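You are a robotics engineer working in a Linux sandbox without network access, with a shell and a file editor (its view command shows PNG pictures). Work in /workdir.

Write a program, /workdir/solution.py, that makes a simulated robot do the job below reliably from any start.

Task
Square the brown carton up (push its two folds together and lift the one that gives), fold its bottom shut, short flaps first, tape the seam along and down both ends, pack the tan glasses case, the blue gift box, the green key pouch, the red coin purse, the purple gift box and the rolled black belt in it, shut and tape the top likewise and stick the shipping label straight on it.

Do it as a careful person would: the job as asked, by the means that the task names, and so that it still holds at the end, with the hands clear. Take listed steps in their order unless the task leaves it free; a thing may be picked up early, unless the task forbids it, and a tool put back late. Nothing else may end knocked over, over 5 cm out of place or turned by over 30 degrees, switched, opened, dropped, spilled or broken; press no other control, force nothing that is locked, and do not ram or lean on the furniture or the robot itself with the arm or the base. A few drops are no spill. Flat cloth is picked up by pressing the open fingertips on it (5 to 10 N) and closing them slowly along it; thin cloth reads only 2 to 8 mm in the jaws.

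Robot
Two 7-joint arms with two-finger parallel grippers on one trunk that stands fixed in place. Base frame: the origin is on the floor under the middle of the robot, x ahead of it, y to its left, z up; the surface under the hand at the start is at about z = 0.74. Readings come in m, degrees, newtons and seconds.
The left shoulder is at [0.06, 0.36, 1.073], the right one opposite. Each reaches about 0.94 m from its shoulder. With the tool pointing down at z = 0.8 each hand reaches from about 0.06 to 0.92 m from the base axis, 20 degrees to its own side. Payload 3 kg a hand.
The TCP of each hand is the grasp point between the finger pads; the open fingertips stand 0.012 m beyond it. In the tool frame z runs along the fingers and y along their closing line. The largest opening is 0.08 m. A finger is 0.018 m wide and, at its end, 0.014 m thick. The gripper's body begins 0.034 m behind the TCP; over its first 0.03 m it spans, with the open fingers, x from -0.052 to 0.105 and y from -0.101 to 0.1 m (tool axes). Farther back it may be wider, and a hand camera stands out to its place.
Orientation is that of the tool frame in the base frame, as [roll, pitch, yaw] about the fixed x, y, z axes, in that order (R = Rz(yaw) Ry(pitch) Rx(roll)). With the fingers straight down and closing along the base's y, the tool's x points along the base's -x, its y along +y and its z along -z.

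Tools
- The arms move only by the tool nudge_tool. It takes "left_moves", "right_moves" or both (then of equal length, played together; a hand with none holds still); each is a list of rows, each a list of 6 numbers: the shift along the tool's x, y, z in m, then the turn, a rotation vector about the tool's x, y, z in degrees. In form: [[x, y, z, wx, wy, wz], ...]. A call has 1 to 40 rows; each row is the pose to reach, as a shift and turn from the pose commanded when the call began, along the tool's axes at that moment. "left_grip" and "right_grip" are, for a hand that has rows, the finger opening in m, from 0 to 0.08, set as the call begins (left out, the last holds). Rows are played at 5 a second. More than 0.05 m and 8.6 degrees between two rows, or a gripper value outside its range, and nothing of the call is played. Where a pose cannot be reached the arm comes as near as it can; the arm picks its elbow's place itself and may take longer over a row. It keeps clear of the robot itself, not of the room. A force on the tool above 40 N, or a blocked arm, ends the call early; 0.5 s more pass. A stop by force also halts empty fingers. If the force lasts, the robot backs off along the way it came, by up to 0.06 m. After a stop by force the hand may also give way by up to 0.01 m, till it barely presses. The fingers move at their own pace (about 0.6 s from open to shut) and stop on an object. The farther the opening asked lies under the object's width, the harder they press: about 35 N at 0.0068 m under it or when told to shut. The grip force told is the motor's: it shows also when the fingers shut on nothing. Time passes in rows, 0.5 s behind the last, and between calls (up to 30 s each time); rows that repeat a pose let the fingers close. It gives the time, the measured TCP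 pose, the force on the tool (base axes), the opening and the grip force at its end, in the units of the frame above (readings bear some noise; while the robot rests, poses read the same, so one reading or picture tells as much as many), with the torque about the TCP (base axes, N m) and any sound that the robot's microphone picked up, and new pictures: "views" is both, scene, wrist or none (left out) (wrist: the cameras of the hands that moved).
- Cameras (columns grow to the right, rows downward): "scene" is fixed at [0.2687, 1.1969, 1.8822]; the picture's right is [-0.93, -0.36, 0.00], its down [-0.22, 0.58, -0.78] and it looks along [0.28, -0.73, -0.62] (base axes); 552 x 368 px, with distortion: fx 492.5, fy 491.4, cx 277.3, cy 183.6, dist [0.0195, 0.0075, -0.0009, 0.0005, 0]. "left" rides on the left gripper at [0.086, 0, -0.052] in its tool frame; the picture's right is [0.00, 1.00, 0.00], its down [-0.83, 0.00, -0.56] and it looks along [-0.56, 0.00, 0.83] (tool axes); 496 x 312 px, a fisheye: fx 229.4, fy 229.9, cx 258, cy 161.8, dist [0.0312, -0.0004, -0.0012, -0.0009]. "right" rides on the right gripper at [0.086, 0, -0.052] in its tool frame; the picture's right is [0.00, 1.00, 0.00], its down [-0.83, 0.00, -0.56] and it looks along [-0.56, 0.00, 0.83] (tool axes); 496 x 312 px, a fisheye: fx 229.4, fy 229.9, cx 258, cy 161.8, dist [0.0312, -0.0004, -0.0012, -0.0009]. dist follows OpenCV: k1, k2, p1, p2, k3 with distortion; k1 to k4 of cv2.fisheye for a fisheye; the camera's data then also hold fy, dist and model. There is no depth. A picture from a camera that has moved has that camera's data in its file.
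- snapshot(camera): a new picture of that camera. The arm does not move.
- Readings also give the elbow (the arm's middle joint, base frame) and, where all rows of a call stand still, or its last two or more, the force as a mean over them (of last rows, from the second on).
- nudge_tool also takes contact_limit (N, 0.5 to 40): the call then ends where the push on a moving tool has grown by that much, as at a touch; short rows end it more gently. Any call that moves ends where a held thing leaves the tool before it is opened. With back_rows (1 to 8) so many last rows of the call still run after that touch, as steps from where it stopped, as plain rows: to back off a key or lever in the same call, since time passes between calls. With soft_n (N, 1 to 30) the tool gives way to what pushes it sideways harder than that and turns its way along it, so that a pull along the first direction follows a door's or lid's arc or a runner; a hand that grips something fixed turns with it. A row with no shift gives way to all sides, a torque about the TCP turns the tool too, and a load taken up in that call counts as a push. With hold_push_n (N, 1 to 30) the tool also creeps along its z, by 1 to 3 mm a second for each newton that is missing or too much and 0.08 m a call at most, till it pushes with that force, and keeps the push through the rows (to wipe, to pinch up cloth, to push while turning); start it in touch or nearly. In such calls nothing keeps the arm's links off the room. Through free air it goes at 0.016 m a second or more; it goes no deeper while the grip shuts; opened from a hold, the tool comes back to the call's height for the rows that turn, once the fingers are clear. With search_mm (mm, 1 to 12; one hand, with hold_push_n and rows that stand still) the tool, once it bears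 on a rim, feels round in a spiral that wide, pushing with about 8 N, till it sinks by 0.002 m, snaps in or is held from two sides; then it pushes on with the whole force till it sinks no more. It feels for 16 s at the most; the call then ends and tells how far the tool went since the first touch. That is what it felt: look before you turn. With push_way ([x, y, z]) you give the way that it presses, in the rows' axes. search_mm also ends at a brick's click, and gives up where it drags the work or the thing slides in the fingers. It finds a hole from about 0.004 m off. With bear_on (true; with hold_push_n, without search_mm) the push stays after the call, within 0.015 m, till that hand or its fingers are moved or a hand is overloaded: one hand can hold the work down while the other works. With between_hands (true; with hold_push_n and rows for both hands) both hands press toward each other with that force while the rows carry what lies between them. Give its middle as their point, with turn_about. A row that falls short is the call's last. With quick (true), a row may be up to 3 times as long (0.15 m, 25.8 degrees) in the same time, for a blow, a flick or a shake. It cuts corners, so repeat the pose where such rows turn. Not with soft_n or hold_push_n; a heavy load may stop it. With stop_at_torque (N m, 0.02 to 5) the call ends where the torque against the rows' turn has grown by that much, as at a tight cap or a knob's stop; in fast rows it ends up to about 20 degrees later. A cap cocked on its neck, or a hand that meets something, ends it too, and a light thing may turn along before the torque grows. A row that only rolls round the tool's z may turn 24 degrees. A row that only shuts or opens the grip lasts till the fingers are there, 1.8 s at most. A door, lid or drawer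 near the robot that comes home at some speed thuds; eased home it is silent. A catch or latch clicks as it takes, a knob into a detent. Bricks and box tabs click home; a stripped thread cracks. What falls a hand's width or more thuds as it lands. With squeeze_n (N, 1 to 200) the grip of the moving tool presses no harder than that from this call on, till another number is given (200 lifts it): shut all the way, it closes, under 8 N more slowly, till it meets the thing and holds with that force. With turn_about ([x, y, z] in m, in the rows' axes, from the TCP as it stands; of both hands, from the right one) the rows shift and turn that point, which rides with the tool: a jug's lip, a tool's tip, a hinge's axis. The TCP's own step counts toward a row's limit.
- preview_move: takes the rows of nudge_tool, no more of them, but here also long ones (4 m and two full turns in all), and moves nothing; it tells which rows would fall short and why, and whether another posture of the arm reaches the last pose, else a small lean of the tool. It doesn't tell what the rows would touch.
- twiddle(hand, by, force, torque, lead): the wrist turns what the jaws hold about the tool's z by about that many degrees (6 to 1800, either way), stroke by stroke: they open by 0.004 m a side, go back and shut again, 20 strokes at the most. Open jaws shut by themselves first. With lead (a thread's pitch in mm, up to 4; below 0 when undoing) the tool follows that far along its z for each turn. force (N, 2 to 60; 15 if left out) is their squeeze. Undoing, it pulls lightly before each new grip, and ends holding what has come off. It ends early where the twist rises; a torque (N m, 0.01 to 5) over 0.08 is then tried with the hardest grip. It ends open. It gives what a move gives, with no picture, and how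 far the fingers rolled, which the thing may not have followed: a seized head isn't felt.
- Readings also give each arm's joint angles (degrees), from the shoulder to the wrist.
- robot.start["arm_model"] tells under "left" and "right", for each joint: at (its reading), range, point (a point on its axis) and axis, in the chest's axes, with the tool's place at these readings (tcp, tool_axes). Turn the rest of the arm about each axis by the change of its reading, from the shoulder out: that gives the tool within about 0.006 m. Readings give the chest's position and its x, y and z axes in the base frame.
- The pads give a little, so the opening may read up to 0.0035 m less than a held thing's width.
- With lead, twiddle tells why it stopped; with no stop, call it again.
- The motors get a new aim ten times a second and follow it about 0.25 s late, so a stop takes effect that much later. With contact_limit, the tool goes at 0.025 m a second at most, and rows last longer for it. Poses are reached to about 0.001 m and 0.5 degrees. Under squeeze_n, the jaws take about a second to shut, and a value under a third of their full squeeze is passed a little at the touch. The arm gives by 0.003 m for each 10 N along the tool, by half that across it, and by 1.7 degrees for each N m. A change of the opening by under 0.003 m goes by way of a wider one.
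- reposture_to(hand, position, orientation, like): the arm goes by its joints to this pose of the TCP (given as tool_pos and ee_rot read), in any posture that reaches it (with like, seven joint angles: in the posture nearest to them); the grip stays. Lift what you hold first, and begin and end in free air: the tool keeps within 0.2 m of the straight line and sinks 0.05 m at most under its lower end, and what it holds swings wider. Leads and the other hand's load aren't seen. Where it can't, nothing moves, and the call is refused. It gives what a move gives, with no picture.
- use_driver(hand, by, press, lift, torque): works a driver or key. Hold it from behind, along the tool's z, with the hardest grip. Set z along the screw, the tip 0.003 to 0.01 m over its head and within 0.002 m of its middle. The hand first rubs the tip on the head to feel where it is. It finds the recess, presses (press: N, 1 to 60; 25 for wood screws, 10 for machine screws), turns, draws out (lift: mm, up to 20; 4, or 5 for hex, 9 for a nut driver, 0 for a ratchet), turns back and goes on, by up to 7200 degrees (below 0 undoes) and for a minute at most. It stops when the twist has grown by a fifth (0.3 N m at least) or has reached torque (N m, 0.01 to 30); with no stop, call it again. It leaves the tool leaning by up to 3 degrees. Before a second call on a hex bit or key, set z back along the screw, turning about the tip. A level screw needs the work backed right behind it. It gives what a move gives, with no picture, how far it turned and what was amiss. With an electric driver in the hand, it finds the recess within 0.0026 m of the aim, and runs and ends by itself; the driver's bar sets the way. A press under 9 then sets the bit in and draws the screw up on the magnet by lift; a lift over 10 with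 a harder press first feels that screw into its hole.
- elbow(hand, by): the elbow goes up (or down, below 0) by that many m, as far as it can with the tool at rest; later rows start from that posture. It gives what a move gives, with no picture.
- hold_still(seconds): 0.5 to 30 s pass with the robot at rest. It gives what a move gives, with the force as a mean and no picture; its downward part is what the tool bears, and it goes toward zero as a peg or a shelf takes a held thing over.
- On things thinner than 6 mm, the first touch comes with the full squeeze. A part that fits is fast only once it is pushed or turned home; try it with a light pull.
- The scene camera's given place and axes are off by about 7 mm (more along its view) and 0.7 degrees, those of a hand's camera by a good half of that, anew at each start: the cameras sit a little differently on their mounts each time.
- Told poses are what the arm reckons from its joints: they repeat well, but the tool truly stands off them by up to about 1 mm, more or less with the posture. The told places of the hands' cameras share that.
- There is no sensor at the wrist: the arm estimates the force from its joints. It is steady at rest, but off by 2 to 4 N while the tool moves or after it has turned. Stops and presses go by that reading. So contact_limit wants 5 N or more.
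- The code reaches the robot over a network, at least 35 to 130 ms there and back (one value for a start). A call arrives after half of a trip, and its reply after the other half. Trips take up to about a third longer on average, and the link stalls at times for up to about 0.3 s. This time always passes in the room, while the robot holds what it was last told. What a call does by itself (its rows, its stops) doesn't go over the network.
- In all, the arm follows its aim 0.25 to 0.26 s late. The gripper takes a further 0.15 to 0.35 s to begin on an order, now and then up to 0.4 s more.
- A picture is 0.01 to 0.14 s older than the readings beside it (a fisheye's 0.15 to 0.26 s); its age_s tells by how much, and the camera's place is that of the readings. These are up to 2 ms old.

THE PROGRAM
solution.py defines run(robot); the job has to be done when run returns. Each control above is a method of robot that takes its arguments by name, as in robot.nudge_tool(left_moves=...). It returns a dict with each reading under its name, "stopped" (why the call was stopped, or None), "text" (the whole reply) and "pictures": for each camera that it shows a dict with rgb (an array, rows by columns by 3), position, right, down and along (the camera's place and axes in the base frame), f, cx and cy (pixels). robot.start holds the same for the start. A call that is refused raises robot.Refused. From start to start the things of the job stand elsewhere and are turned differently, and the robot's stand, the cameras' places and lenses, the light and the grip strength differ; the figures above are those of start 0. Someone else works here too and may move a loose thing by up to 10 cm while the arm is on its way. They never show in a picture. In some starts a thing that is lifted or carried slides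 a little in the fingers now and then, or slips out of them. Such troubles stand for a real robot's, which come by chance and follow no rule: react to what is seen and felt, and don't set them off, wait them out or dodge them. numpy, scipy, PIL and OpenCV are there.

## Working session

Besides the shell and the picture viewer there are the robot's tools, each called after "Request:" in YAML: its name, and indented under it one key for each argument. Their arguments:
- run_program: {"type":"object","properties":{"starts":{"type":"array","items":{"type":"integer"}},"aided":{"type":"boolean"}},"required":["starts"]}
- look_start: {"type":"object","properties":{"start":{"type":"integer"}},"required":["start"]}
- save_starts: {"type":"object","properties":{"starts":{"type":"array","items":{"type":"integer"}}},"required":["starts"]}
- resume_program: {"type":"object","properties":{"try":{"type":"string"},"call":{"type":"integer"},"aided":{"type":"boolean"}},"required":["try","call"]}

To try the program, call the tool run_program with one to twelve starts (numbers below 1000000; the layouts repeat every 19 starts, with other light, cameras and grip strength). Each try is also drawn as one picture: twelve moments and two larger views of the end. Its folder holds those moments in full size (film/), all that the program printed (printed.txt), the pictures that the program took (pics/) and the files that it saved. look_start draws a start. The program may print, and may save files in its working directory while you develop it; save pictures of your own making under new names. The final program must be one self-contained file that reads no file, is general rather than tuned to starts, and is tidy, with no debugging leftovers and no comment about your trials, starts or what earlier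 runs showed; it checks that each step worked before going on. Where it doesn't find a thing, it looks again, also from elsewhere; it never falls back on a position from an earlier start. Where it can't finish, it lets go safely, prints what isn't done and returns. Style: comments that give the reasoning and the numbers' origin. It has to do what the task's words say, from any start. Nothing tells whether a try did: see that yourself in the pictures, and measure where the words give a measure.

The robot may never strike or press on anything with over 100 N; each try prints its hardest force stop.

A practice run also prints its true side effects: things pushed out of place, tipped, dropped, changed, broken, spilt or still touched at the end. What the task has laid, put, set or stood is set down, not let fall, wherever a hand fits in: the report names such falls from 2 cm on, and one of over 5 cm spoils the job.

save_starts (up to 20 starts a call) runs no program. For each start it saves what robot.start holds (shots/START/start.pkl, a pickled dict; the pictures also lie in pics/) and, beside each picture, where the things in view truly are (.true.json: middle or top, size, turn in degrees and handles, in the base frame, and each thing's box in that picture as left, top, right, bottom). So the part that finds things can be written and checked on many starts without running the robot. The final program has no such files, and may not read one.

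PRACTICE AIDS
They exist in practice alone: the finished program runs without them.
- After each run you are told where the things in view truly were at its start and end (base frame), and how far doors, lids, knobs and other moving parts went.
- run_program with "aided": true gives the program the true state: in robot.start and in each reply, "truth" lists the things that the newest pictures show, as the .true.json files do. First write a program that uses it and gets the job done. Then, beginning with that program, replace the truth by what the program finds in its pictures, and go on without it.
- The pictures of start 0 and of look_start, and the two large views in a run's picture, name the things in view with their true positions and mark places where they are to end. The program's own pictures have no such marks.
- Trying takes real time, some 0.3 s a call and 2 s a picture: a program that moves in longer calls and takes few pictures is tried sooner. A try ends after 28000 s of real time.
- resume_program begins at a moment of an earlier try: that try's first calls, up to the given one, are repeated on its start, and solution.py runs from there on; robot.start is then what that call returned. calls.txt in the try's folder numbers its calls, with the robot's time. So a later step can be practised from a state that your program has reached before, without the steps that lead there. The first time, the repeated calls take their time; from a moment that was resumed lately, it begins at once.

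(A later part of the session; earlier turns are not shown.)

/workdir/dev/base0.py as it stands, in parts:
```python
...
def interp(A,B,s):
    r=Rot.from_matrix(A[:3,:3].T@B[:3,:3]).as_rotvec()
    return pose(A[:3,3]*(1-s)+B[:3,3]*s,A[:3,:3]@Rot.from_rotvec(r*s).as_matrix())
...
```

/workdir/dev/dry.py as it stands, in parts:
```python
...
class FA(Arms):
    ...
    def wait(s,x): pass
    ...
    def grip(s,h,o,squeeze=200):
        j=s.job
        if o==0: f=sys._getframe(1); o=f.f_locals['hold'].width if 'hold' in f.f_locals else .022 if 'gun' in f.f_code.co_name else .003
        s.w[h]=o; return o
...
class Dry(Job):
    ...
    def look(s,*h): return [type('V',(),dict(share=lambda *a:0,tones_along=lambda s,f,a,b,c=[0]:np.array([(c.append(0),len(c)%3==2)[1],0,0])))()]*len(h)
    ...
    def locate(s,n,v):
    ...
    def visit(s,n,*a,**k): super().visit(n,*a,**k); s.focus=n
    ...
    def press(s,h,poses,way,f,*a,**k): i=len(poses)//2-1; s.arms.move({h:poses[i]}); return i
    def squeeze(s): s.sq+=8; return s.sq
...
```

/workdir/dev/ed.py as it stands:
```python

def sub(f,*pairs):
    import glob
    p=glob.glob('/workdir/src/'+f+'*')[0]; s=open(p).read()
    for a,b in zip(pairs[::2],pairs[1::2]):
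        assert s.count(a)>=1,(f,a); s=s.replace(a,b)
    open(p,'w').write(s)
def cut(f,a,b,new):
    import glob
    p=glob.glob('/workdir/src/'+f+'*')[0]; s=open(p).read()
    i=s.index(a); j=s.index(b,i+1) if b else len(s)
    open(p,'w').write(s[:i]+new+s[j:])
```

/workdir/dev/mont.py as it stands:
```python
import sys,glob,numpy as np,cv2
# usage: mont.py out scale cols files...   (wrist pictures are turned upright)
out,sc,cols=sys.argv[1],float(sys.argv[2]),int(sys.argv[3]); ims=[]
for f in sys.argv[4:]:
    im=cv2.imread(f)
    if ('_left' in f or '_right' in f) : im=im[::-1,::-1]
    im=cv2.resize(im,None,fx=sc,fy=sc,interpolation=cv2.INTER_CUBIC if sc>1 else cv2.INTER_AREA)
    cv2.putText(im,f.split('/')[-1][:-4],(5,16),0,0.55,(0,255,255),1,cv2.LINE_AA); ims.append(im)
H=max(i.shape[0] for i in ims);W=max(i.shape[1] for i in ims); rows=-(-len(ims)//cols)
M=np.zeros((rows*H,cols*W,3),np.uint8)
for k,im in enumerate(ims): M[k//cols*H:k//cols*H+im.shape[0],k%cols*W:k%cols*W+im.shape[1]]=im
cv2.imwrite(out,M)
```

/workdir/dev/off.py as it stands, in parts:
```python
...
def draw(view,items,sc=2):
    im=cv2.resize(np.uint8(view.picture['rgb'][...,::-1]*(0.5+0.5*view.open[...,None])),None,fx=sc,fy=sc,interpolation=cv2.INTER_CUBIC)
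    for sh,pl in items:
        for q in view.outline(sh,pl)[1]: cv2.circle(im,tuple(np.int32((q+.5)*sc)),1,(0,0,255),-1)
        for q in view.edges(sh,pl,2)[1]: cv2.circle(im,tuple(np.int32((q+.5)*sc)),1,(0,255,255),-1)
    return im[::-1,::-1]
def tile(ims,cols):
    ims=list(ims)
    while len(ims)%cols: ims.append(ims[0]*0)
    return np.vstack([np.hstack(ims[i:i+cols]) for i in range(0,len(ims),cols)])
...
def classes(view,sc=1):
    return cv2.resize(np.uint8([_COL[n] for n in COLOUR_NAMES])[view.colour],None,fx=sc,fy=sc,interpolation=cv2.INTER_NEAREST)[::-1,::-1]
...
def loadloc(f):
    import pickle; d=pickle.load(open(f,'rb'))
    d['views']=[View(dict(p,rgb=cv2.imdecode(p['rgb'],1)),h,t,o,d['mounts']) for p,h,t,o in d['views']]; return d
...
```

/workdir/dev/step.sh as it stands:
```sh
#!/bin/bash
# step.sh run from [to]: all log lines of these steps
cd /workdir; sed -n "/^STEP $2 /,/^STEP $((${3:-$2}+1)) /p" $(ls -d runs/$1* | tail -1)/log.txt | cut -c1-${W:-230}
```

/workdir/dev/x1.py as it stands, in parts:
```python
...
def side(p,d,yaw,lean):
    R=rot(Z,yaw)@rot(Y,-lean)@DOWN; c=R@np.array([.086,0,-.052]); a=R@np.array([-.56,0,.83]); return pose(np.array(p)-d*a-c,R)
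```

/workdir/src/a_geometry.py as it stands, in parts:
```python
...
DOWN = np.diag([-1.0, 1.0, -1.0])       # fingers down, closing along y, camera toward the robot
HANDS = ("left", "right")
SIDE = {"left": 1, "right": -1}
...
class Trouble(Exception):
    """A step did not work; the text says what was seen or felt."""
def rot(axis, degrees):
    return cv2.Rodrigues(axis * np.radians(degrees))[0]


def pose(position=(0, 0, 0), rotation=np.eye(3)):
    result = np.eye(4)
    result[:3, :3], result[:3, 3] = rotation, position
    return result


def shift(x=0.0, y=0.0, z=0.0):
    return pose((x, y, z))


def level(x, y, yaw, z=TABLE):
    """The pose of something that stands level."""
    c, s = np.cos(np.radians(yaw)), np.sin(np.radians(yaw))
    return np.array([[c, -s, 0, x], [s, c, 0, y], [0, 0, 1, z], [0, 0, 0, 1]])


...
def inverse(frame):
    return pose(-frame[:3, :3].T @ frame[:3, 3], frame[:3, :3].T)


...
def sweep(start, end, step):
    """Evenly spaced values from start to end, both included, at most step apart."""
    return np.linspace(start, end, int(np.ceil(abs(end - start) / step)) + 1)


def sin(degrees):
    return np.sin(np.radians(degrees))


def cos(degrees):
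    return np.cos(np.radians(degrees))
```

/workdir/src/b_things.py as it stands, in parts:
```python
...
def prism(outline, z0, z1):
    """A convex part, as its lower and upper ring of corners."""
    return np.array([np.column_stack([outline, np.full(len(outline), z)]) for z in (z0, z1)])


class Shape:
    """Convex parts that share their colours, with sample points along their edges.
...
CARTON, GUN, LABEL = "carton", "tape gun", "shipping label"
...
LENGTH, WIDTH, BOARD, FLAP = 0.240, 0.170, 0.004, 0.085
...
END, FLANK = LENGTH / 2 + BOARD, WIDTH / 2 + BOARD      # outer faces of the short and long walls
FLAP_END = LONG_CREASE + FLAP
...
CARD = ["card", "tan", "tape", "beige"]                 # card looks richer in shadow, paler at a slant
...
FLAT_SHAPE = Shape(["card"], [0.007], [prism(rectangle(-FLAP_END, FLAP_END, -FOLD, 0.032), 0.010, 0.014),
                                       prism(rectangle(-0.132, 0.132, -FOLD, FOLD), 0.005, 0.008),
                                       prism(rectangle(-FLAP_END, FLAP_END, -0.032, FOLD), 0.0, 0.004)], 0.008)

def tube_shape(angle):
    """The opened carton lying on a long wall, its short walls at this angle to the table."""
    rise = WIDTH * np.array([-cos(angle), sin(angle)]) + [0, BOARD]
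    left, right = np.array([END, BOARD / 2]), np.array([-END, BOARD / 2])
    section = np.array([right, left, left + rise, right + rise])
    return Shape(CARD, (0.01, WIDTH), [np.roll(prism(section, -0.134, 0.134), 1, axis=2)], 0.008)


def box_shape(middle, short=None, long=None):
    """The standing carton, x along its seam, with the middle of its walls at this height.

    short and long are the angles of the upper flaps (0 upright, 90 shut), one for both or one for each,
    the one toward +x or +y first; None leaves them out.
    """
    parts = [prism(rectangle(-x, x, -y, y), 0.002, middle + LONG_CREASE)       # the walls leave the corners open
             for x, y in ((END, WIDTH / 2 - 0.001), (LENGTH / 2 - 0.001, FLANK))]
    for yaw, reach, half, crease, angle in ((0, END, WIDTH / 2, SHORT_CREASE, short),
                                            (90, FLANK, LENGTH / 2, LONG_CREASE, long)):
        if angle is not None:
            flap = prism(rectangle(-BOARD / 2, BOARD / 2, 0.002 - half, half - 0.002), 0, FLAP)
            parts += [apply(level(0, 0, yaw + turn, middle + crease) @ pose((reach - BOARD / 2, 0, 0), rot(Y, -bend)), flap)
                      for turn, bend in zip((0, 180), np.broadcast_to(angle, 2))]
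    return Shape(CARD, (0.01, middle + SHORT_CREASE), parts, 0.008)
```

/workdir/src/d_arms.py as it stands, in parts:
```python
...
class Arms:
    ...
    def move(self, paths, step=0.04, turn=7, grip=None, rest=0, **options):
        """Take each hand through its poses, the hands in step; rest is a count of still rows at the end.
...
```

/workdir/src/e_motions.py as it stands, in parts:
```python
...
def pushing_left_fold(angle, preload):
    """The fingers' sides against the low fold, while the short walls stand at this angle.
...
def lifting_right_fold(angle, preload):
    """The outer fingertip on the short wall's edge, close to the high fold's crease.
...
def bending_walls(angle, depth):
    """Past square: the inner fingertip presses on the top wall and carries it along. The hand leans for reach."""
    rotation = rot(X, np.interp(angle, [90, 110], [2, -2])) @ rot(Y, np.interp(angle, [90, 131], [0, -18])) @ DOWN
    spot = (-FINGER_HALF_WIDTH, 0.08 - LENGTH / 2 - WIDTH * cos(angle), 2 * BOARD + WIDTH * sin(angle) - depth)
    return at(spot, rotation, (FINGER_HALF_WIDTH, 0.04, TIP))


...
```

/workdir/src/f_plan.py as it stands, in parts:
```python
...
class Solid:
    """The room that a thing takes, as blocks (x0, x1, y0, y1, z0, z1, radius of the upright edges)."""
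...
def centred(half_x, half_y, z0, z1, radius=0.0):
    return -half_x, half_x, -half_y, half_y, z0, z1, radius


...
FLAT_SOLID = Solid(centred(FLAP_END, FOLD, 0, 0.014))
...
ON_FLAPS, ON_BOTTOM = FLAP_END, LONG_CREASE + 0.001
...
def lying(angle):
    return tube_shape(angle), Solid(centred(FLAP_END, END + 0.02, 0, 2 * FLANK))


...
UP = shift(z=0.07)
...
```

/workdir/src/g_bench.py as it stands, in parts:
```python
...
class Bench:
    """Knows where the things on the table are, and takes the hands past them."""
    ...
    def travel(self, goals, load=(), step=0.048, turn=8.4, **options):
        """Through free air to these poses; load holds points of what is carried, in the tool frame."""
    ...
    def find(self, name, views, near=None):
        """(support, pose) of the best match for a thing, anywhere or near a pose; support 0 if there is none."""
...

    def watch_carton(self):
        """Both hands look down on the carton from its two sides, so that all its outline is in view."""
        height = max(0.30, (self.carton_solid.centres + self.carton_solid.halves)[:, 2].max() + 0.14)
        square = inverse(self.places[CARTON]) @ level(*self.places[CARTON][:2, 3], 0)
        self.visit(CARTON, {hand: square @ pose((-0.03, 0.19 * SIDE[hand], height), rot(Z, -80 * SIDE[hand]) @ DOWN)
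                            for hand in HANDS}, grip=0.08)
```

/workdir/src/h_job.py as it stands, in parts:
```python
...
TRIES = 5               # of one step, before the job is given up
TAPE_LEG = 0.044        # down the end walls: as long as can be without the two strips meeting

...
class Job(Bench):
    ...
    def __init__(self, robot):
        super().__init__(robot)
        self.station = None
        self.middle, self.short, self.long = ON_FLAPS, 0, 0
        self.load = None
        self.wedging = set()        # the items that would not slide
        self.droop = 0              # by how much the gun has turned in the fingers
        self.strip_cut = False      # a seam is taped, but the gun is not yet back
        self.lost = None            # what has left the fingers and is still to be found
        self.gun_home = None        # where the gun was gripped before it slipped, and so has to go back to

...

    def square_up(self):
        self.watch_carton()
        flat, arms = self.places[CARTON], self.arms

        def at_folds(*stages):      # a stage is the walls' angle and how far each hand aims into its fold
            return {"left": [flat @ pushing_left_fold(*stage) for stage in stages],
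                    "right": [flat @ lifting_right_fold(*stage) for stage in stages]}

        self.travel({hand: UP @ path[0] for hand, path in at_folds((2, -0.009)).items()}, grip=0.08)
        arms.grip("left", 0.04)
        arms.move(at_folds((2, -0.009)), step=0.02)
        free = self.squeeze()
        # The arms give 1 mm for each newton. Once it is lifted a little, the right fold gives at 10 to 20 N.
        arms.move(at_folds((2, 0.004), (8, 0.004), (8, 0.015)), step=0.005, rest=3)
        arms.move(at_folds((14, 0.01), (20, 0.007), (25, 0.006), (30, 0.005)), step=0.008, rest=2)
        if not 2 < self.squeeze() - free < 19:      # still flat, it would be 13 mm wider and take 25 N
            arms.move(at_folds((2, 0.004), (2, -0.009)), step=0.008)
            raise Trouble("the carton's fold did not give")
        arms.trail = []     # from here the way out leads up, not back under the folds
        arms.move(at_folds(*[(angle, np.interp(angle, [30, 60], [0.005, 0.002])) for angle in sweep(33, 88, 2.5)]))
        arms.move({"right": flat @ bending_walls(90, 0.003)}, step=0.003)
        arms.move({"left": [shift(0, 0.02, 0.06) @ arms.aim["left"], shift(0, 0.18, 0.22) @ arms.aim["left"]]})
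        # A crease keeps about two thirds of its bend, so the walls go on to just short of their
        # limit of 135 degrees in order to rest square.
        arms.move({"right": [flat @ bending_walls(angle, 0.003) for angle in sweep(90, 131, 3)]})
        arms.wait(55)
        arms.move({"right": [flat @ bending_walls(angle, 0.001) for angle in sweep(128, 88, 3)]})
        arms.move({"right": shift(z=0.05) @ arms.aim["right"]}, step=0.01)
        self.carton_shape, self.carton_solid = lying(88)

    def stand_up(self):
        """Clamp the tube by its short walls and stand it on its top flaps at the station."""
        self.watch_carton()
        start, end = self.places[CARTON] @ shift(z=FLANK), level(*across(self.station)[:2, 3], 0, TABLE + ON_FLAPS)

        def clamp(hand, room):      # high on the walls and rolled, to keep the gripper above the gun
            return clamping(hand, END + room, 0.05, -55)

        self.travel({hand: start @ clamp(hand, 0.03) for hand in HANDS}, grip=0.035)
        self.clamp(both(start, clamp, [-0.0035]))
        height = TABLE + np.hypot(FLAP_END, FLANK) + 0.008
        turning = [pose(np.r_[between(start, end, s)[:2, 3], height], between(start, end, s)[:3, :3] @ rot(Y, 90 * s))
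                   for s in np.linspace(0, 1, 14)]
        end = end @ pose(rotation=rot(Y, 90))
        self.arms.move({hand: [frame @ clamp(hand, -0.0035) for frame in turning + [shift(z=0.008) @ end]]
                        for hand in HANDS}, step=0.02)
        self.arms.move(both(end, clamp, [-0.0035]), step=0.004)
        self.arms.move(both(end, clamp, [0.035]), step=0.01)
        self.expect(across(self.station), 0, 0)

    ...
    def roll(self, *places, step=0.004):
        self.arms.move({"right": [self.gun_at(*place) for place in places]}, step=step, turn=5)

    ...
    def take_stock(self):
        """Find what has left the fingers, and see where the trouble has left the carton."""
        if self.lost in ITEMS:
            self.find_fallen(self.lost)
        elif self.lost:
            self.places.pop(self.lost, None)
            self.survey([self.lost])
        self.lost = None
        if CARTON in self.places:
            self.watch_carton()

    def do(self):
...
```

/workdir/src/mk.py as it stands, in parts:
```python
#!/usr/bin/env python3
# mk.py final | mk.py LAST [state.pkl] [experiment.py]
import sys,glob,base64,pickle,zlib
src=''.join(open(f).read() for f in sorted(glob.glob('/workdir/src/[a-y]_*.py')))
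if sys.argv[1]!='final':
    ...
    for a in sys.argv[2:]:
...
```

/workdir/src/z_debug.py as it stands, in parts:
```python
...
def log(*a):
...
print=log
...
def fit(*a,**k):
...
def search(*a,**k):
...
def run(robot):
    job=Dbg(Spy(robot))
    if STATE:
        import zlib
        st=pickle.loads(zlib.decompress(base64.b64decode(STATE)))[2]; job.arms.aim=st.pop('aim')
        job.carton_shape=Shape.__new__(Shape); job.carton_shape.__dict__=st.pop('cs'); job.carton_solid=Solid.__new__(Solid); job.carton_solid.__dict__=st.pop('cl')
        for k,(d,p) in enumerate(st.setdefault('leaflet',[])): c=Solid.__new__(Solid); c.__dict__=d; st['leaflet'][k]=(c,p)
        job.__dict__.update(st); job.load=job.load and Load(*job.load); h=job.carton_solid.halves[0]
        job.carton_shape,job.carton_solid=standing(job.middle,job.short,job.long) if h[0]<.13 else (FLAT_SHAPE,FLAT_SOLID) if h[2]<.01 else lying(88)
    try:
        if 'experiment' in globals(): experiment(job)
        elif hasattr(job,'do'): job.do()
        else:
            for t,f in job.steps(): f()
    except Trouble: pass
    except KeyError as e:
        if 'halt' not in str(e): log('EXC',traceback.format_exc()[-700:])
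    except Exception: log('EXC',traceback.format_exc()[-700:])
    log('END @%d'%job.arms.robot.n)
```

View /workdir/runs/066_start195/film.png

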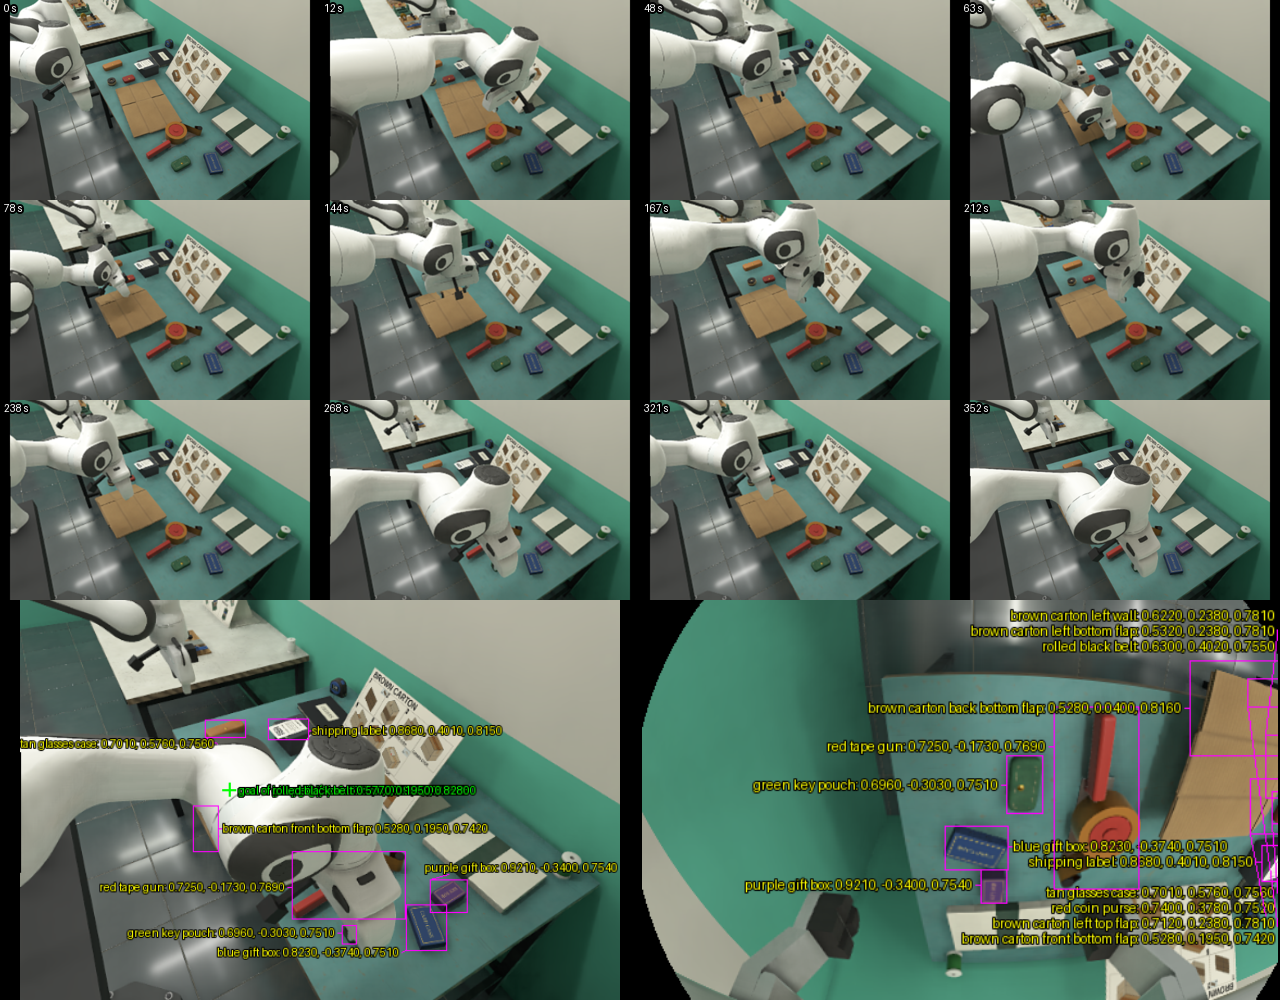

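```bash
cd /workdir && cat > /tmp/a.py <<'E'
exec(open('/workdir/dev/off.py').read())
print(bending_walls(90,.003)[:3,3],lifting_right_fold(88,.002)[:3,3])
for r in ('066_start195','066_start198','066_start202','062_start175','060_start137'):
    n=int(re.search(r'STEP 3 .*@(\d+)',open('runs/%s/log.txt'%r).read()+'STEP 3 @0')[1])
    fs=[f for k in range(1,8) for f in glob.glob('runs/%s/loc_%d.pkl'%(r,n+k))]
    if not fs: continue
    d=loadloc(fs[0]); t=time.time(); o=[]
    for a in range(10,101,3):
        (p,),(s,)=fit(d['views'],[(tube_shape(a),d['prior'])],(4,2)); o.append('%d:%.2f'%(a,s))
    print(r,*o,time.time()-t)
E
python3 /tmp/a.py
```

```text
[ 0.         -0.08039443  0.18559671] [ 0.         -0.08507859  0.1859223 ]
066_start195 10:0.05 13:0.04 16:0.05 19:0.16 22:0.11 25:0.23 28:0.33 31:0.29 34:0.20 37:0.20 40:0.13 43:0.11 46:0.09 49:0.09 52:0.15 55:0.14 58:0.11 61:0.06 64:0.08 67:0.07 70:0.04 73:0.04 76:0.05 79:0.04 82:0.04 85:0.05 88:0.05 91:0.04 94:0.09 97:0.12 100:0.09 1.0579473972320557
066_start198 10:0.11 13:0.11 16:0.12 19:0.11 22:0.11 25:0.11 28:0.10 31:0.11 34:0.11 37:0.20 40:0.22 43:0.26 46:0.17 49:0.16 52:0.15 55:0.15 58:0.15 61:0.17 64:0.17 67:0.21 70:0.30 73:0.30 76:0.32 79:0.32 82:0.36 85:0.73 88:0.85 91:0.69 94:0.43 97:0.38 100:0.37 1.0164210796356201
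066_start202 10:0.11 13:0.11 16:0.11 19:0.11 22:0.12 25:0.11 28:0.11 31:0.11 34:0.12 37:0.21 40:0.22 43:0.26 46:0.19 49:0.19 52:0.21 55:0.19 58:0.19 61:0.18 64:0.19 67:0.28 70:0.31 73:0.36 76:0.40 79:0.41 82:0.47 85:0.77 88:0.86 91:0.65 94:0.43 97:0.39 100:0.38 0.9862923622131348
062_start175 10:0.11 13:0.11 16:0.11 19:0.10 22:0.11 25:0.11 28:0.11 31:0.11 34:0.10 37:0.15 40:0.20 43:0.24 46:0.25 49:0.17 52:0.18 55:0.18 58:0.18 61:0.18 64:0.17 67:0.21 70:0.29 73:0.32 76:0.33 79:0.34 82:0.50 85:0.80 88:0.89 91:0.69 94:0.45 97:0.36 100:0.33 0.9901371002197266
```

```bash
cd /workdir && cat > /tmp/a.py <<'E'
exec(open('/workdir/dev/off.py').read())
d=loadloc('runs/066_start195/loc_38.pkl'); print(d['prior'][:2,3],d['true'][:2,3])
ims=[]
for v in d['views']: ims+=[draw(v,[(tube_shape(24.6),d['true'])],1),classes(v)]
cv2.imwrite('v/a.png',tile(ims,2))
E
python3 /tmp/a.py
```

```text
Traceback (most recent call last):
  File "/tmp/a.py", line 2, in <module>
    d=loadloc('runs/066_start195/loc_38.pkl'); print(d['prior'][:2,3],d['true'][:2,3])
                                                                      ~~~~~~~~~^^^^^^
TypeError: 'NoneType' object is not subscriptable
```

View /workdir/v/a.png

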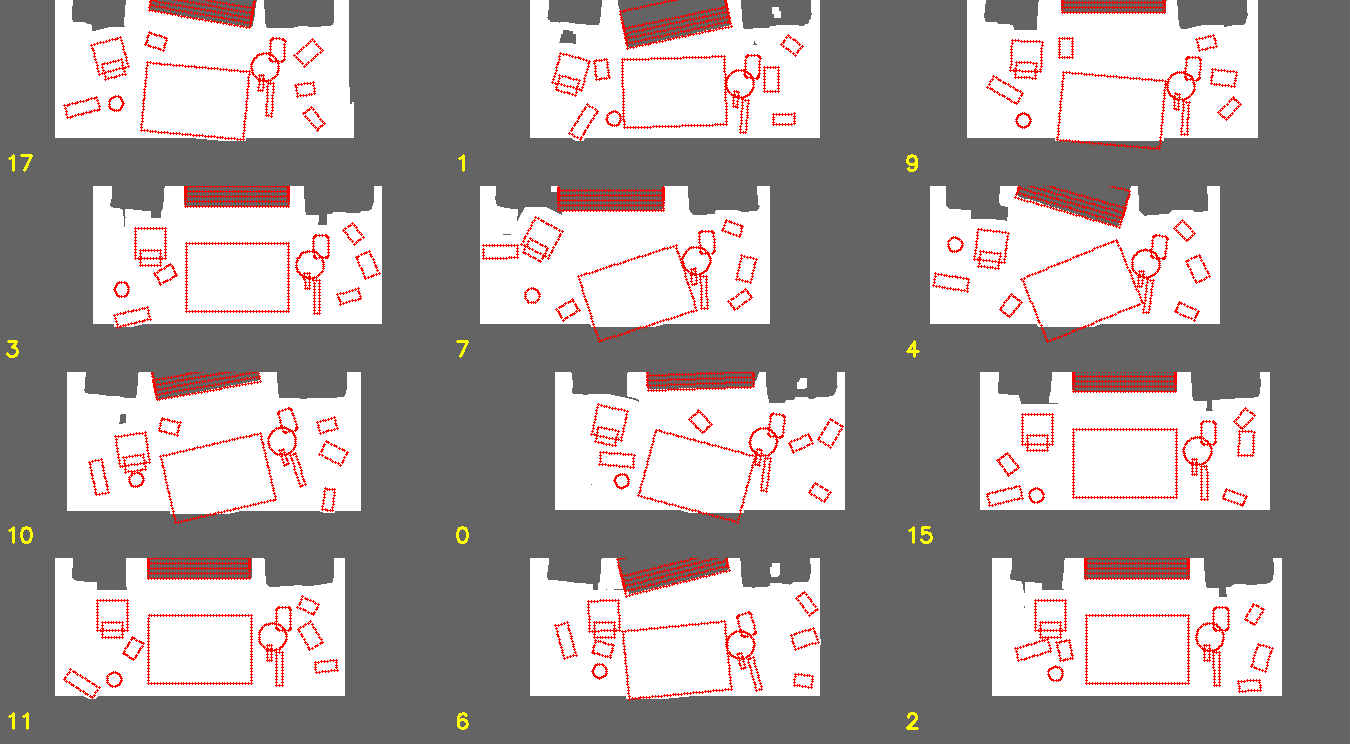

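```bash
cd /workdir && cat > /tmp/e.py <<'E'
exec(open('/workdir/dev/ed.py').read())
cut('b_','def tube_shape','def box_shape','''def tube_shape(angle):
    """The opened carton lying on a long wall, its short walls at this angle to the table.

    As with the flat one, its frame is under the middle between the folds.
    """
    rise = WIDTH * np.array([-cos(angle), sin(angle)]) + [0, BOARD]
    left, right = (np.array([side * (LENGTH / 2 + BOARD * sin(angle)) - rise[0] / 2, BOARD / 2]) for side in (1, -1))
    section = np.array([right, left, left + rise, right + rise])
    return Shape(CARD, (0.01, rise[1]), [np.roll(prism(section, -0.134, 0.134), 1, axis=2)], 0.008)


''')
sub('f_','''    return tube_shape(angle), Solid(centred(FLAP_END, END + 0.02, 0, 2 * FLANK))''',
'''    """The same for the opened carton on its side."""
    return tube_shape(angle), Solid(centred(FLAP_END, END + 0.015 + WIDTH * cos(angle) / 2, 0, 2 * FLANK * sin(angle)))''')
E
python3 /tmp/e.py; cat > /tmp/a.py <<'E'
exec(open('/workdir/dev/off.py').read())
for r in ('066_start195','066_start198'):
    n=int(re.search(r'STEP 3 .*@(\d+)',open('runs/%s/log.txt'%r).read()+'STEP 3 @0')[1])
    fs=[f for k in range(1,8) for f in glob.glob('runs/%s/loc_%d.pkl'%(r,n+k))]
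    d=loadloc(fs[0]); t=time.time(); o=[]
    b=Bench.__new__(Bench)
    for a in range(12,93,2):
        b.carton_shape=tube_shape(a); s,p=b.find(CARTON,d['views'],d['prior']); o.append('%d:%.2f(%.0f)'%(a,s,p[1,3]*1000))
    print(r,*o,time.time()-t)
E
python3 /tmp/a.py
```

```text
066_start195 12:0.37(113) 14:0.39(113) 16:0.42(114) 18:0.43(116) 20:0.47(116) 22:0.57(117) 24:0.68(117) 26:0.90(115) 28:0.77(116) 30:0.63(117) 32:0.48(119) 34:0.47(121) 36:0.44(123) 38:0.40(123) 40:0.30(125) 42:0.31(127) 44:0.30(129) 46:0.31(131) 48:0.31(133) 50:0.15(125) 52:0.32(137) 54:0.12(126) 56:0.30(142) 58:0.15(113) 60:0.16(133) 62:0.09(132) 64:0.09(163) 66:0.13(153) 68:0.14(149) 70:0.14(149) 72:0.14(150) 74:0.24(166) 76:0.26(169) 78:0.26(171) 80:0.24(174) 82:0.23(177) 84:0.22(180) 86:0.22(183) 88:0.24(186) 90:0.25(189) 92:0.31(193) 28.11159110069275
066_start198 12:0.16(78) 14:0.16(80) 16:0.16(77) 18:0.17(77) 20:0.15(186) 22:0.16(77) 24:0.18(73) 26:0.12(75) 28:0.12(81) 30:0.16(170) 32:0.12(172) 34:0.15(74) 36:0.17(75) 38:0.13(113) 40:0.18(152) 42:0.19(148) 44:0.16(124) 46:0.18(141) 48:0.19(121) 50:0.23(119) 52:0.22(118) 54:0.20(126) 56:0.30(122) 58:0.32(119) 60:0.33(115) 62:0.23(111) 64:0.23(108) 66:0.23(104) 68:0.24(141) 70:0.25(119) 72:0.27(121) 74:0.36(110) 76:0.32(115) 78:0.33(119) 80:0.39(127) 82:0.52(126) 84:0.67(127) 86:0.79(129) 88:0.86(129) 90:0.81(130) 92:0.64(132) 30.43283247947693
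```

```bash
cd /workdir && cat > /tmp/e.py <<'E'
exec(open('/workdir/dev/ed.py').read())
cut('g_','    def watch_carton',None,'''    def over_carton(self):
        """Both hands look down on the carton from its two sides, so that all its outline is in view."""
        height = max(0.30, (self.carton_solid.centres + self.carton_solid.halves)[:, 2].max() + 0.14)
        square = inverse(self.places[CARTON]) @ level(*self.places[CARTON][:2, 3], 0)
        return {hand: square @ pose((-0.03, 0.19 * SIDE[hand], height), rot(Z, -80 * SIDE[hand]) @ DOWN)
                for hand in HANDS}

    def watch_carton(self):
        self.visit(CARTON, self.over_carton(), grip=0.08)


''')
cut('h_','    def square_up','    def stand_up','''    def square_up(self):
        self.watch_carton()
        flat, arms = self.places[CARTON], self.arms

        def at_folds(*stages):      # a stage is the walls' angle and how far each hand aims into its fold
            return {"left": [flat @ pushing_left_fold(*stage) for stage in stages],
                    "right": [flat @ lifting_right_fold(*stage) for stage in stages]}

        first = max(self.walls - 2, FLAT)       # aimed low, the fingertip does not miss a half-open fold
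        self.travel({hand: UP @ path[0] for hand, path in at_folds((first, -0.009)).items()}, grip=0.08)
        arms.grip("left", 0.04)
        arms.move(at_folds((first, -0.009)), step=0.02)
        free = self.squeeze()
        arms.move(at_folds((first, 0.004)), step=0.005)
        if first == FLAT:
            # The arms give 1 mm for each newton. Once it is lifted a little, the right fold gives at 10 to 20 N.
            arms.move(at_folds((8, 0.004), (8, 0.015)), step=0.005, rest=3)
            arms.move(at_folds((14, 0.01), (20, 0.007), (25, 0.006), (30, 0.005)), step=0.008, rest=2)
            if not 2 < self.squeeze() - free < 19:      # still flat, it would be 13 mm wider and take 25 N
                arms.move(at_folds((FLAT, 0.004), (FLAT, -0.009)), step=0.008)
                arms.trail = []
                raise Trouble("the carton's fold did not give")
            first = 30
        arms.trail, self.walls = [], None       # from here the way out leads up, not back under the folds
        self.carton_shape, self.carton_solid = lying(SQUARE)
        arms.move(at_folds(*[(angle, np.interp(angle, [30, 60], [0.005, 0.002]))
                             for angle in sweep(first + 2, SQUARE, 2.5)]))
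        self.set_walls(flat)
        self.see_walls()
        if self.walls < SQUARE - 6:
            raise Trouble(f"the carton's walls sprang back to {self.walls} degrees")

    def set_walls(self, place):
        """A crease keeps two thirds of its bend, so the walls go on to nearly their limit of 135 degrees."""
        arms, depths = self.arms, np.arange(0.004, 0.0095, 0.001)
        arms.move({"right": place @ bending_walls(90, 0.003)}, step=0.003)
        # Once the left hand is gone, only friction under the fingertip and on the table holds the walls up.
        depth = depths[self.press("right", [place @ bending_walls(90, depth) for depth in depths], Z, 4)]
        arms.move({"left": [shift(0, 0.02, 0.06) @ arms.aim["left"], shift(0, 0.18, 0.22) @ arms.aim["left"]]})
        arms.move({"right": [place @ bending_walls(angle, np.interp(angle, [100, 120], [depth, 0.003]))
                             for angle in sweep(90, 131, 3)]})
        arms.wait(55)
        arms.move({"right": [place @ bending_walls(angle, 0.001) for angle in sweep(128, SQUARE, 3)]})
        arms.move({"right": shift(z=0.05) @ arms.aim["right"]}, step=0.01)

    def see_walls(self):
        """See that the walls stand square, or else at which angle their outline fits best."""
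        self.travel({hand: self.places[CARTON] @ tool for hand, tool in self.over_carton().items()}, grip=0.08)
        views, walls = self.look(*HANDS), SQUARE
        if self.locate(CARTON, views) is None:
            found = {}
            for angle in range(10, 100, 2):
                self.carton_shape = tube_shape(angle)
                found[angle] = self.find(CARTON, views, self.places[CARTON])
            walls = max(found, key=lambda angle: found[angle][0])
        self.walls, (self.carton_shape, self.carton_solid) = walls, lying(walls)

''')
sub('h_','''        self.middle, self.short, self.long = ON_FLAPS, 0, 0
''','''        self.walls = FLAT           # the angle between the carton's walls; None while it is not known
        self.middle, self.short, self.long = ON_FLAPS, 0, 0
''','''        if CARTON in self.places:
            self.watch_carton()
''','''        if self.walls is None:
            self.see_walls()
        if CARTON in self.places:
            self.watch_carton()
''','''TAPE_LEG = 0.044''','''FLAT, SQUARE = 2, 88    # the angle between the carton's walls as it comes, and as it rests when squared
TAPE_LEG = 0.044''')
sub('z_',"(FLAT_SHAPE,FLAT_SOLID) if h[2]<.01 else lying(88)","(FLAT_SHAPE,FLAT_SOLID) if h[2]<.01 else lying(88)")
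E
python3 /tmp/e.py; cat > dev/e30.py <<'E'
def experiment(job):
    job.walls=None; job.take_stock(); log('walls',job.walls)
    job.square_up(); log('walls',job.walls); job.stand_up(); job.watch_carton()
E
src/mk.py 25 runs/066_start195/state_35.pkl dev/e30.py; OMP_NUM_THREADS=1 python3 dev/dry.py "[4,5]"; W=150 dev/step.sh 066_start169 21 | head -42
```

```text
4 st0.16 t13 sh3 2:l arm-carton@square_up227 -4 
5 st0.07 t10 sh2 2:l arm-carton@square_up227 -4 
STEP 21 tape the top @348
 c349 t982 |L 610 240 1068 F1,-2,-1 w80 |R 610 -141 1068 F0,0,0 w80 
 c350 snap ftf=50 btf=48 rtf=89 ltf=89
LOC carton (640 45 -10.6) off 4 f0.82
 c352 t988 |R 560 -380 1081 F1,-1,2 w80 
 c353 t992 |L 579 56 965 F-1,-3,-3 w80 
 c354 t995 |L 579 57 860 F-2,-4,10 w79 
 c355 t998 |R 760 -182 960 F0,-2,1 w80 
 c356 snap rtf=90 btf=89 ftf=89 ltf=90
LOC tape (760 -182 -2.7) off 3 f0.97
 c357 t1000 |R 761 -182 810 F2,-1,2 w44 
 c358 t1002 |R 760 -182 770 F-1,0,-1 w44 
 c359 t1003 |R 760 -182 770 F0,0,-2 w24 
 c360 t1004 |R 773 -183 769 F-1,0,-3 w24 
 c361 t1006 |R 773 -183 769 F0,0,-3 w22 T-0.2,0.0,-0.1 w22.0 
 c363 t1008 |R 773 -183 819 F-2,0,-7 w22 T-0.1,0.1,-0.2 w21.9 
 c364 t1016 |R 808 -210 1044 F1,0,-6 w22 T0.1,0.3,-0.1 w21.9 
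droop -14.5
TROUBLE the tape gun has turned in the fingers
Trying to tape the top: the tape gun has turned in the fingers.
 c366 t1022 |R 769 -407 1067 F0,0,-6 w22 T0.1,0.4,-0.1 w21.9 
 c367 t1028 |R 763 -182 880 F-2,-2,-8 w22 T-0.2,-0.0,-0.1 w21.9 
 c368 t1031 |R 763 -181 782 F-1,1,-4 w22 T-0.4,-0.2,-0.1 w21.9 
 c369 t1032 |R 763 -181 770 F0,-1,-1 w22 T-0.1,-0.2,0.1 w21.9 
 c370 t1033 |R 763 -181 769 F1,-2,0 w45 
 c371 t1034 |R 762 -182 839 F0,-1,-1 w45 
 c372 t1037 |L 560 380 1082 F-2,-5,-5 w80 |R 559 -379 1078 F0,-1,-1 w80 
 c373 t1039 reposture_to |R 561 -380 1080 F1,-1,-1 w80 
 c374 t1043 |L 610 235 1067 F-1,-1,-2 w80 |R 611 -145 1069 F-2,-1,-1 w80 
 c375 snap ftf=53 btf=53 rtf=89 ltf=89
LOC carton (640 45 -10.3) off 1 f0.64 s0.89 f0.63 f0.38 f0.64 f0.12
STEP 21 tape the top @376
 c377 t1048 |L 610 235 1068 F-1,-1,-2 w80 |R 610 -145 1068 F-2,-1,-1 w80 
LOC carton (640 45 -10.3) off 0 f0.64 s0.89 f0.64 f0.40 f0.47 f0.17
 c380 t1054 |R 560 -380 1081 F1,-2,-2 w80 
 c381 t1058 |L 578 56 965 F-1,-3,-4 w80 
 c382 t1061 |L 579 56 859 F-3,-3,8 w79 
 c383 t1064 |R 760 -182 959 F0,-2,0 w80 
 c384 snap rtf=90 btf=89 ftf=89 ltf=90
LOC tape (757 -180 -2.5) off 4 f0.97
 c385 t1066 |R 757 -180 809 F1,0,-1 w45 
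 c386 t1068 |R 757 -180 770 F0,-2,1 w45 
```

Request:
resume_program:
  try: "066_start195"
  call: 35
  aided: true

```text
start 195: the program ran to its end; ended at 301 s after 40 calls; force stops 0; side effects: none; picture: runs/067_start195/film.png
truly, at the start (base frame, m): tan glasses case middle [0.701, 0.576, 0.756], turned 5.0 degrees; brown carton inside top [0.699, 0.204, 0.828], turned -98.0 degrees; blue gift box middle [0.823, -0.374, 0.751], turned -111.0 degrees; green key pouch middle [0.696, -0.303, 0.751], turned -1.0 degrees; red coin purse middle [0.74, 0.378, 0.752], turned -2.0 degrees; purple gift box middle [0.921, -0.34, 0.754], turned -179.0 degrees; rolled black belt middle [0.63, 0.402, 0.755], turned -79.0 degrees; shipping label middle [0.868, 0.401, 0.815], turned -89.0 degrees; brown carton left bottom flap middle [0.659, 0.245, 0.749], turned to 0.0 degrees (shut 90.0, open 0.0); brown carton front bottom flap middle [0.65, 0.21, 0.742], turned to 0.0 degrees (shut 90.0, open 0.0); brown carton right bottom flap middle [0.627, 0.007, 0.745], turned to -0.0 degrees (shut 90.0, open 0.0); brown carton back bottom flap middle [0.627, 0.042, 0.752], turned to 0.0 degrees (shut 90.0, open 0.0); brown carton left wall middle [0.748, 0.232, 0.749], turned to 2.0 degrees (shut 90.0, open 0.0)
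truly, at the end (base frame, m): brown carton middle [0.557, 0.07, 0.876], turned -90.0 degrees; tan glasses case middle [0.701, 0.576, 0.756], turned 5.0 degrees; brown carton inside top [0.644, 0.07, 0.921], turned -90.0 degrees; blue gift box middle [0.823, -0.374, 0.751], turned -111.0 degrees; green key pouch middle [0.696, -0.303, 0.751], turned -1.0 degrees; red coin purse middle [0.74, 0.378, 0.752], turned -2.0 degrees; purple gift box middle [0.921, -0.34, 0.754], turned -179.0 degrees; rolled black belt middle [0.63, 0.402, 0.755], turned -79.0 degrees; shipping label middle [0.868, 0.401, 0.815], turned -89.0 degrees; brown carton left bottom flap middle [0.645, 0.192, 0.966], turned to 0.2 degrees (shut 90.0, open 0.0); brown carton right bottom flap middle [0.643, -0.052, 0.966], turned to 0.0 degrees (shut 90.0, open 0.0); brown carton front bottom flap middle [0.557, 0.07, 0.97], turned to 0.3 degrees (shut 90.0, open 0.0); brown carton left wall middle [0.645, 0.192, 0.876], turned to 90.2 degrees (shut 90.0, open 0.0); brown carton right wall middle [0.644, -0.052, 0.876], turned to 90.2 degrees (shut 90.0, open 0.0); brown carton back bottom flap middle [0.731, 0.07, 0.97], turned to 0.1 degrees (shut 90.0, open 0.0); brown carton back wall middle [0.731, 0.07, 0.876], turned to 89.8 degrees (shut 90.0, open 0.0)
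truly, parts that move: brown carton left bottom flap turns from 90 (shut) to 0 (open) degrees: 0 at the start, 0 to 0.2 on the way, 0.2 at the end; brown carton front bottom flap turns from 90 (shut) to 0 (open) degrees: 0 at the start, 0 to 0.3 on the way, 0.3 at the end; brown carton right bottom flap turns from 90 (shut) to 0 (open) degrees: -0 at the start, -0 to -0 on the way, 0 at the end; brown carton back bottom flap turns from 90 (shut) to 0 (open) degrees: 0 at the start, 0 to 0.1 on the way, 0.1 at the end; brown carton left wall turns from 90 (shut) to 0 (open) degrees: 2 at the start, 2 to 132.6 on the way, 90.2 at the end; brown carton right wall turns from 90 (shut) to 0 (open) degrees: 2 at the start, 2 to 132.6 on the way, 90.2 at the end; brown carton back wall turns from 90 (shut) to 0 (open) degrees: 178 at the start, 47.4 to 178 on the way, 89.8 at the end; brown carton back top flap turns from 90 (shut) to 0 (open) degrees: 0 at the start, 0 to 0 on the way, 0 at the end
```

```bash
cd /workdir && cut -c1-130 runs/067_start195/log.txt | head -50; grep -h droop runs/06*/log.txt | tr '\n' ' '
```

```text
 c36 t144 |L 592 304 1058 F0,1,1 w80 |R 592 -76 1058 F4,-1,0 w80 
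 c37 snap bw=155 lw=25 rw=25
LOC carton (621 114 0.3) off None f0.05 s0.41 f0.19 f0.21 f0.14 f0.22 f0.13 f0.12 f0.05
 c39 t174 |L 592 304 1040 F2,0,2 w80 |R 591 -76 1040 F4,-2,1 w80 
LOC carton (622 116 -0.2) off 2 f0.89
walls 26
 c42 t178 |L 591 305 1040 F1,1,1 w80 |R 592 -75 1040 F3,-3,1 w80 
LOC carton (622 115 -0.1) off 0 f0.90
 c45 t183 |L 622 333 823 F1,1,1 w80 |R 621 -54 903 F0,1,1 w80 
 c46 t184 |L 622 333 823 F1,1,1 w40 
 c47 t186 |L 622 333 755 F2,0,1 w40 |R 622 -53 833 F1,0,2 w80 
 c48 t187 |L 623 323 755 F2,6,0 w40 |R 622 -45 828 F1,-8,5 w80 
 c49 t193 |L 624 280 758 F1,7,6 w40 |R 622 30 927 F1,-4,4 w80 
 c50 t194 |R 622 34 928 F1,-4,5 w80 
 c51 t194 |R 622 34 928 F1,-4,5 w80 
 c52 t196 |R 622 34 928 F2,-4,6 w80 
 c53 t197 |R 622 34 928 F2,-5,7 w80 
 c54 t198 |R 622 34 927 F1,-5,9 w80 
 c55 t199 |R 622 35 927 F1,-5,11 w80 
 c56 t201 |L 622 457 975 F1,0,1 w40 
 c57 t205 |R 616 149 889 F0,0,3 w80 
 c58 t233 hold_still |L 622 457 975 F1,0,2 w40 |R 617 148 888 F1,1,2 w80 
 c59 t261 hold_still |L 622 457 975 F2,0,1 w40 |R 617 148 888 F2,0,2 w80 
 c60 t265 |R 622 29 930 F2,0,7 w80 
 c61 t267 |R 621 29 977 F2,0,0 w80 
 c62 t272 |L 591 306 1058 F1,0,2 w80 |R 592 -74 1058 F3,-2,0 w80 
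 c63 snap bw=92 rw=88 lw=88
LOC carton (623 107 0.8) off 9 f0.86
walls 88
 c65 t275 |L 593 297 1058 F1,1,1 w80 |R 592 -82 1058 F3,-2,2 w80 
LOC carton (623 107 0.8) off 0 f0.86
 c68 t283 |L 620 273 879 F-3,3,-3 w35 |R 625 -59 879 F0,2,-1 w35 
 c69 t285 |L 621 243 879 F-4,9,-1 w35 |R 625 -28 879 F1,-4,0 w35 
 c70 t289 |L 695 206 884 F-2,7,-3 w35 |R 695 -66 883 F-1,-4,-1 w35 
 c71 t290 |L 696 206 877 F-3,7,-3 w35 |R 695 -66 876 F0,-4,-2 w35 
 c72 t292 |L 695 242 876 F-3,0,-4 w35 |R 694 -101 876 F0,3,-1 w35 
 c73 t301 |L 614 260 1152 F0,0,1 w80 |R 614 -121 1152 F4,-1,1 w80 
 c74 snap lw=90 rw=90 bw=90
LOC carton (644 69 -90.2) err(-0 -1 -0) off 1 f0.98
END @75
droop -1.8954993051989049 droop 0.13206475682034519 droop -1.2726284003332995 droop -0.6723670365223476 droop -0.6679998003892008 droop -0.7772695315260503 droop -1.3 droop -1.3 droop 0.2 droop -1.1 droop -0.7 droop -1.0 droop -0.2 droop -1.1 droop -0.7 droop -0.3 droop -0.1 droop 0.5 droop 0.3 droop 0.2 droop -0.2 droop -0.5 droop -1.1 droop 0.2 droop -0.4 droop 0.5 droop 44.0 droop 19.9 droop 61.1 droop 23.8 droop 130.4 droop -0.3 droop -0.6 droop -1.2 droop -1.3 droop -14.5 droop -1.2 droop 0.0 droop -0.3 droop -0.6 droop -0.6 
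```

```bash
cd /workdir && cat dev/pics.py; grep -A6 "^ c386" runs/066_start169/log.txt | cut -c1-100; F=$(python3 dev/pics.py 066_start169 362 365 390 393); echo $F; python3 dev/mont.py v/a.png 1 2 $F
```

```text
#!/usr/bin/env python3
# pics.py run call... -> picture files of these snapshot calls
import sys,glob,re
def pics(run):
    R=glob.glob('/workdir/runs/'+run+'*')[-1]
    calls=[int(re.match(r'\s*(\d+)',l)[1]) for l in open(R+'/calls.txt') if 'snapshot' in l]
    fs=[f for f in sorted(glob.glob(R+'/pics/*.png'),key=lambda f:int(f.split('/')[-1].split('_')[0])) if not f.split('/')[-1].startswith('000')]
    return dict(zip(calls,fs[-len(calls):]))
if __name__=='__main__':
    P=pics(sys.argv[1]); print(*([P[int(c)] for c in sys.argv[2:]] if sys.argv[2:] else P))
 c386 t1068 |R 757 -180 770 F0,-2,1 w45 
 c387 t1069 |R 757 -180 770 F0,-1,0 w24 
 c388 t1071 |R 769 -180 770 F-2,1,2 w24 
 c389 t1072 |R 769 -181 770 F0,0,1 w22 T-0.1,0.1,0.1 w22.0 
 c391 t1074 |R 768 -181 819 F-1,0,-5 w22 T-0.1,0.0,0.0 w21.9 
 c392 t1082 |R 808 -210 1043 F0,-2,-3 w22 T0.1,0.4,0.1 w21.9 
droop -1.2
/workdir/runs/066_start169/pics/407_right.png /workdir/runs/066_start169/pics/410_right.png /workdir/runs/066_start169/pics/436_right.png /workdir/runs/066_start169/pics/439_right.png
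```

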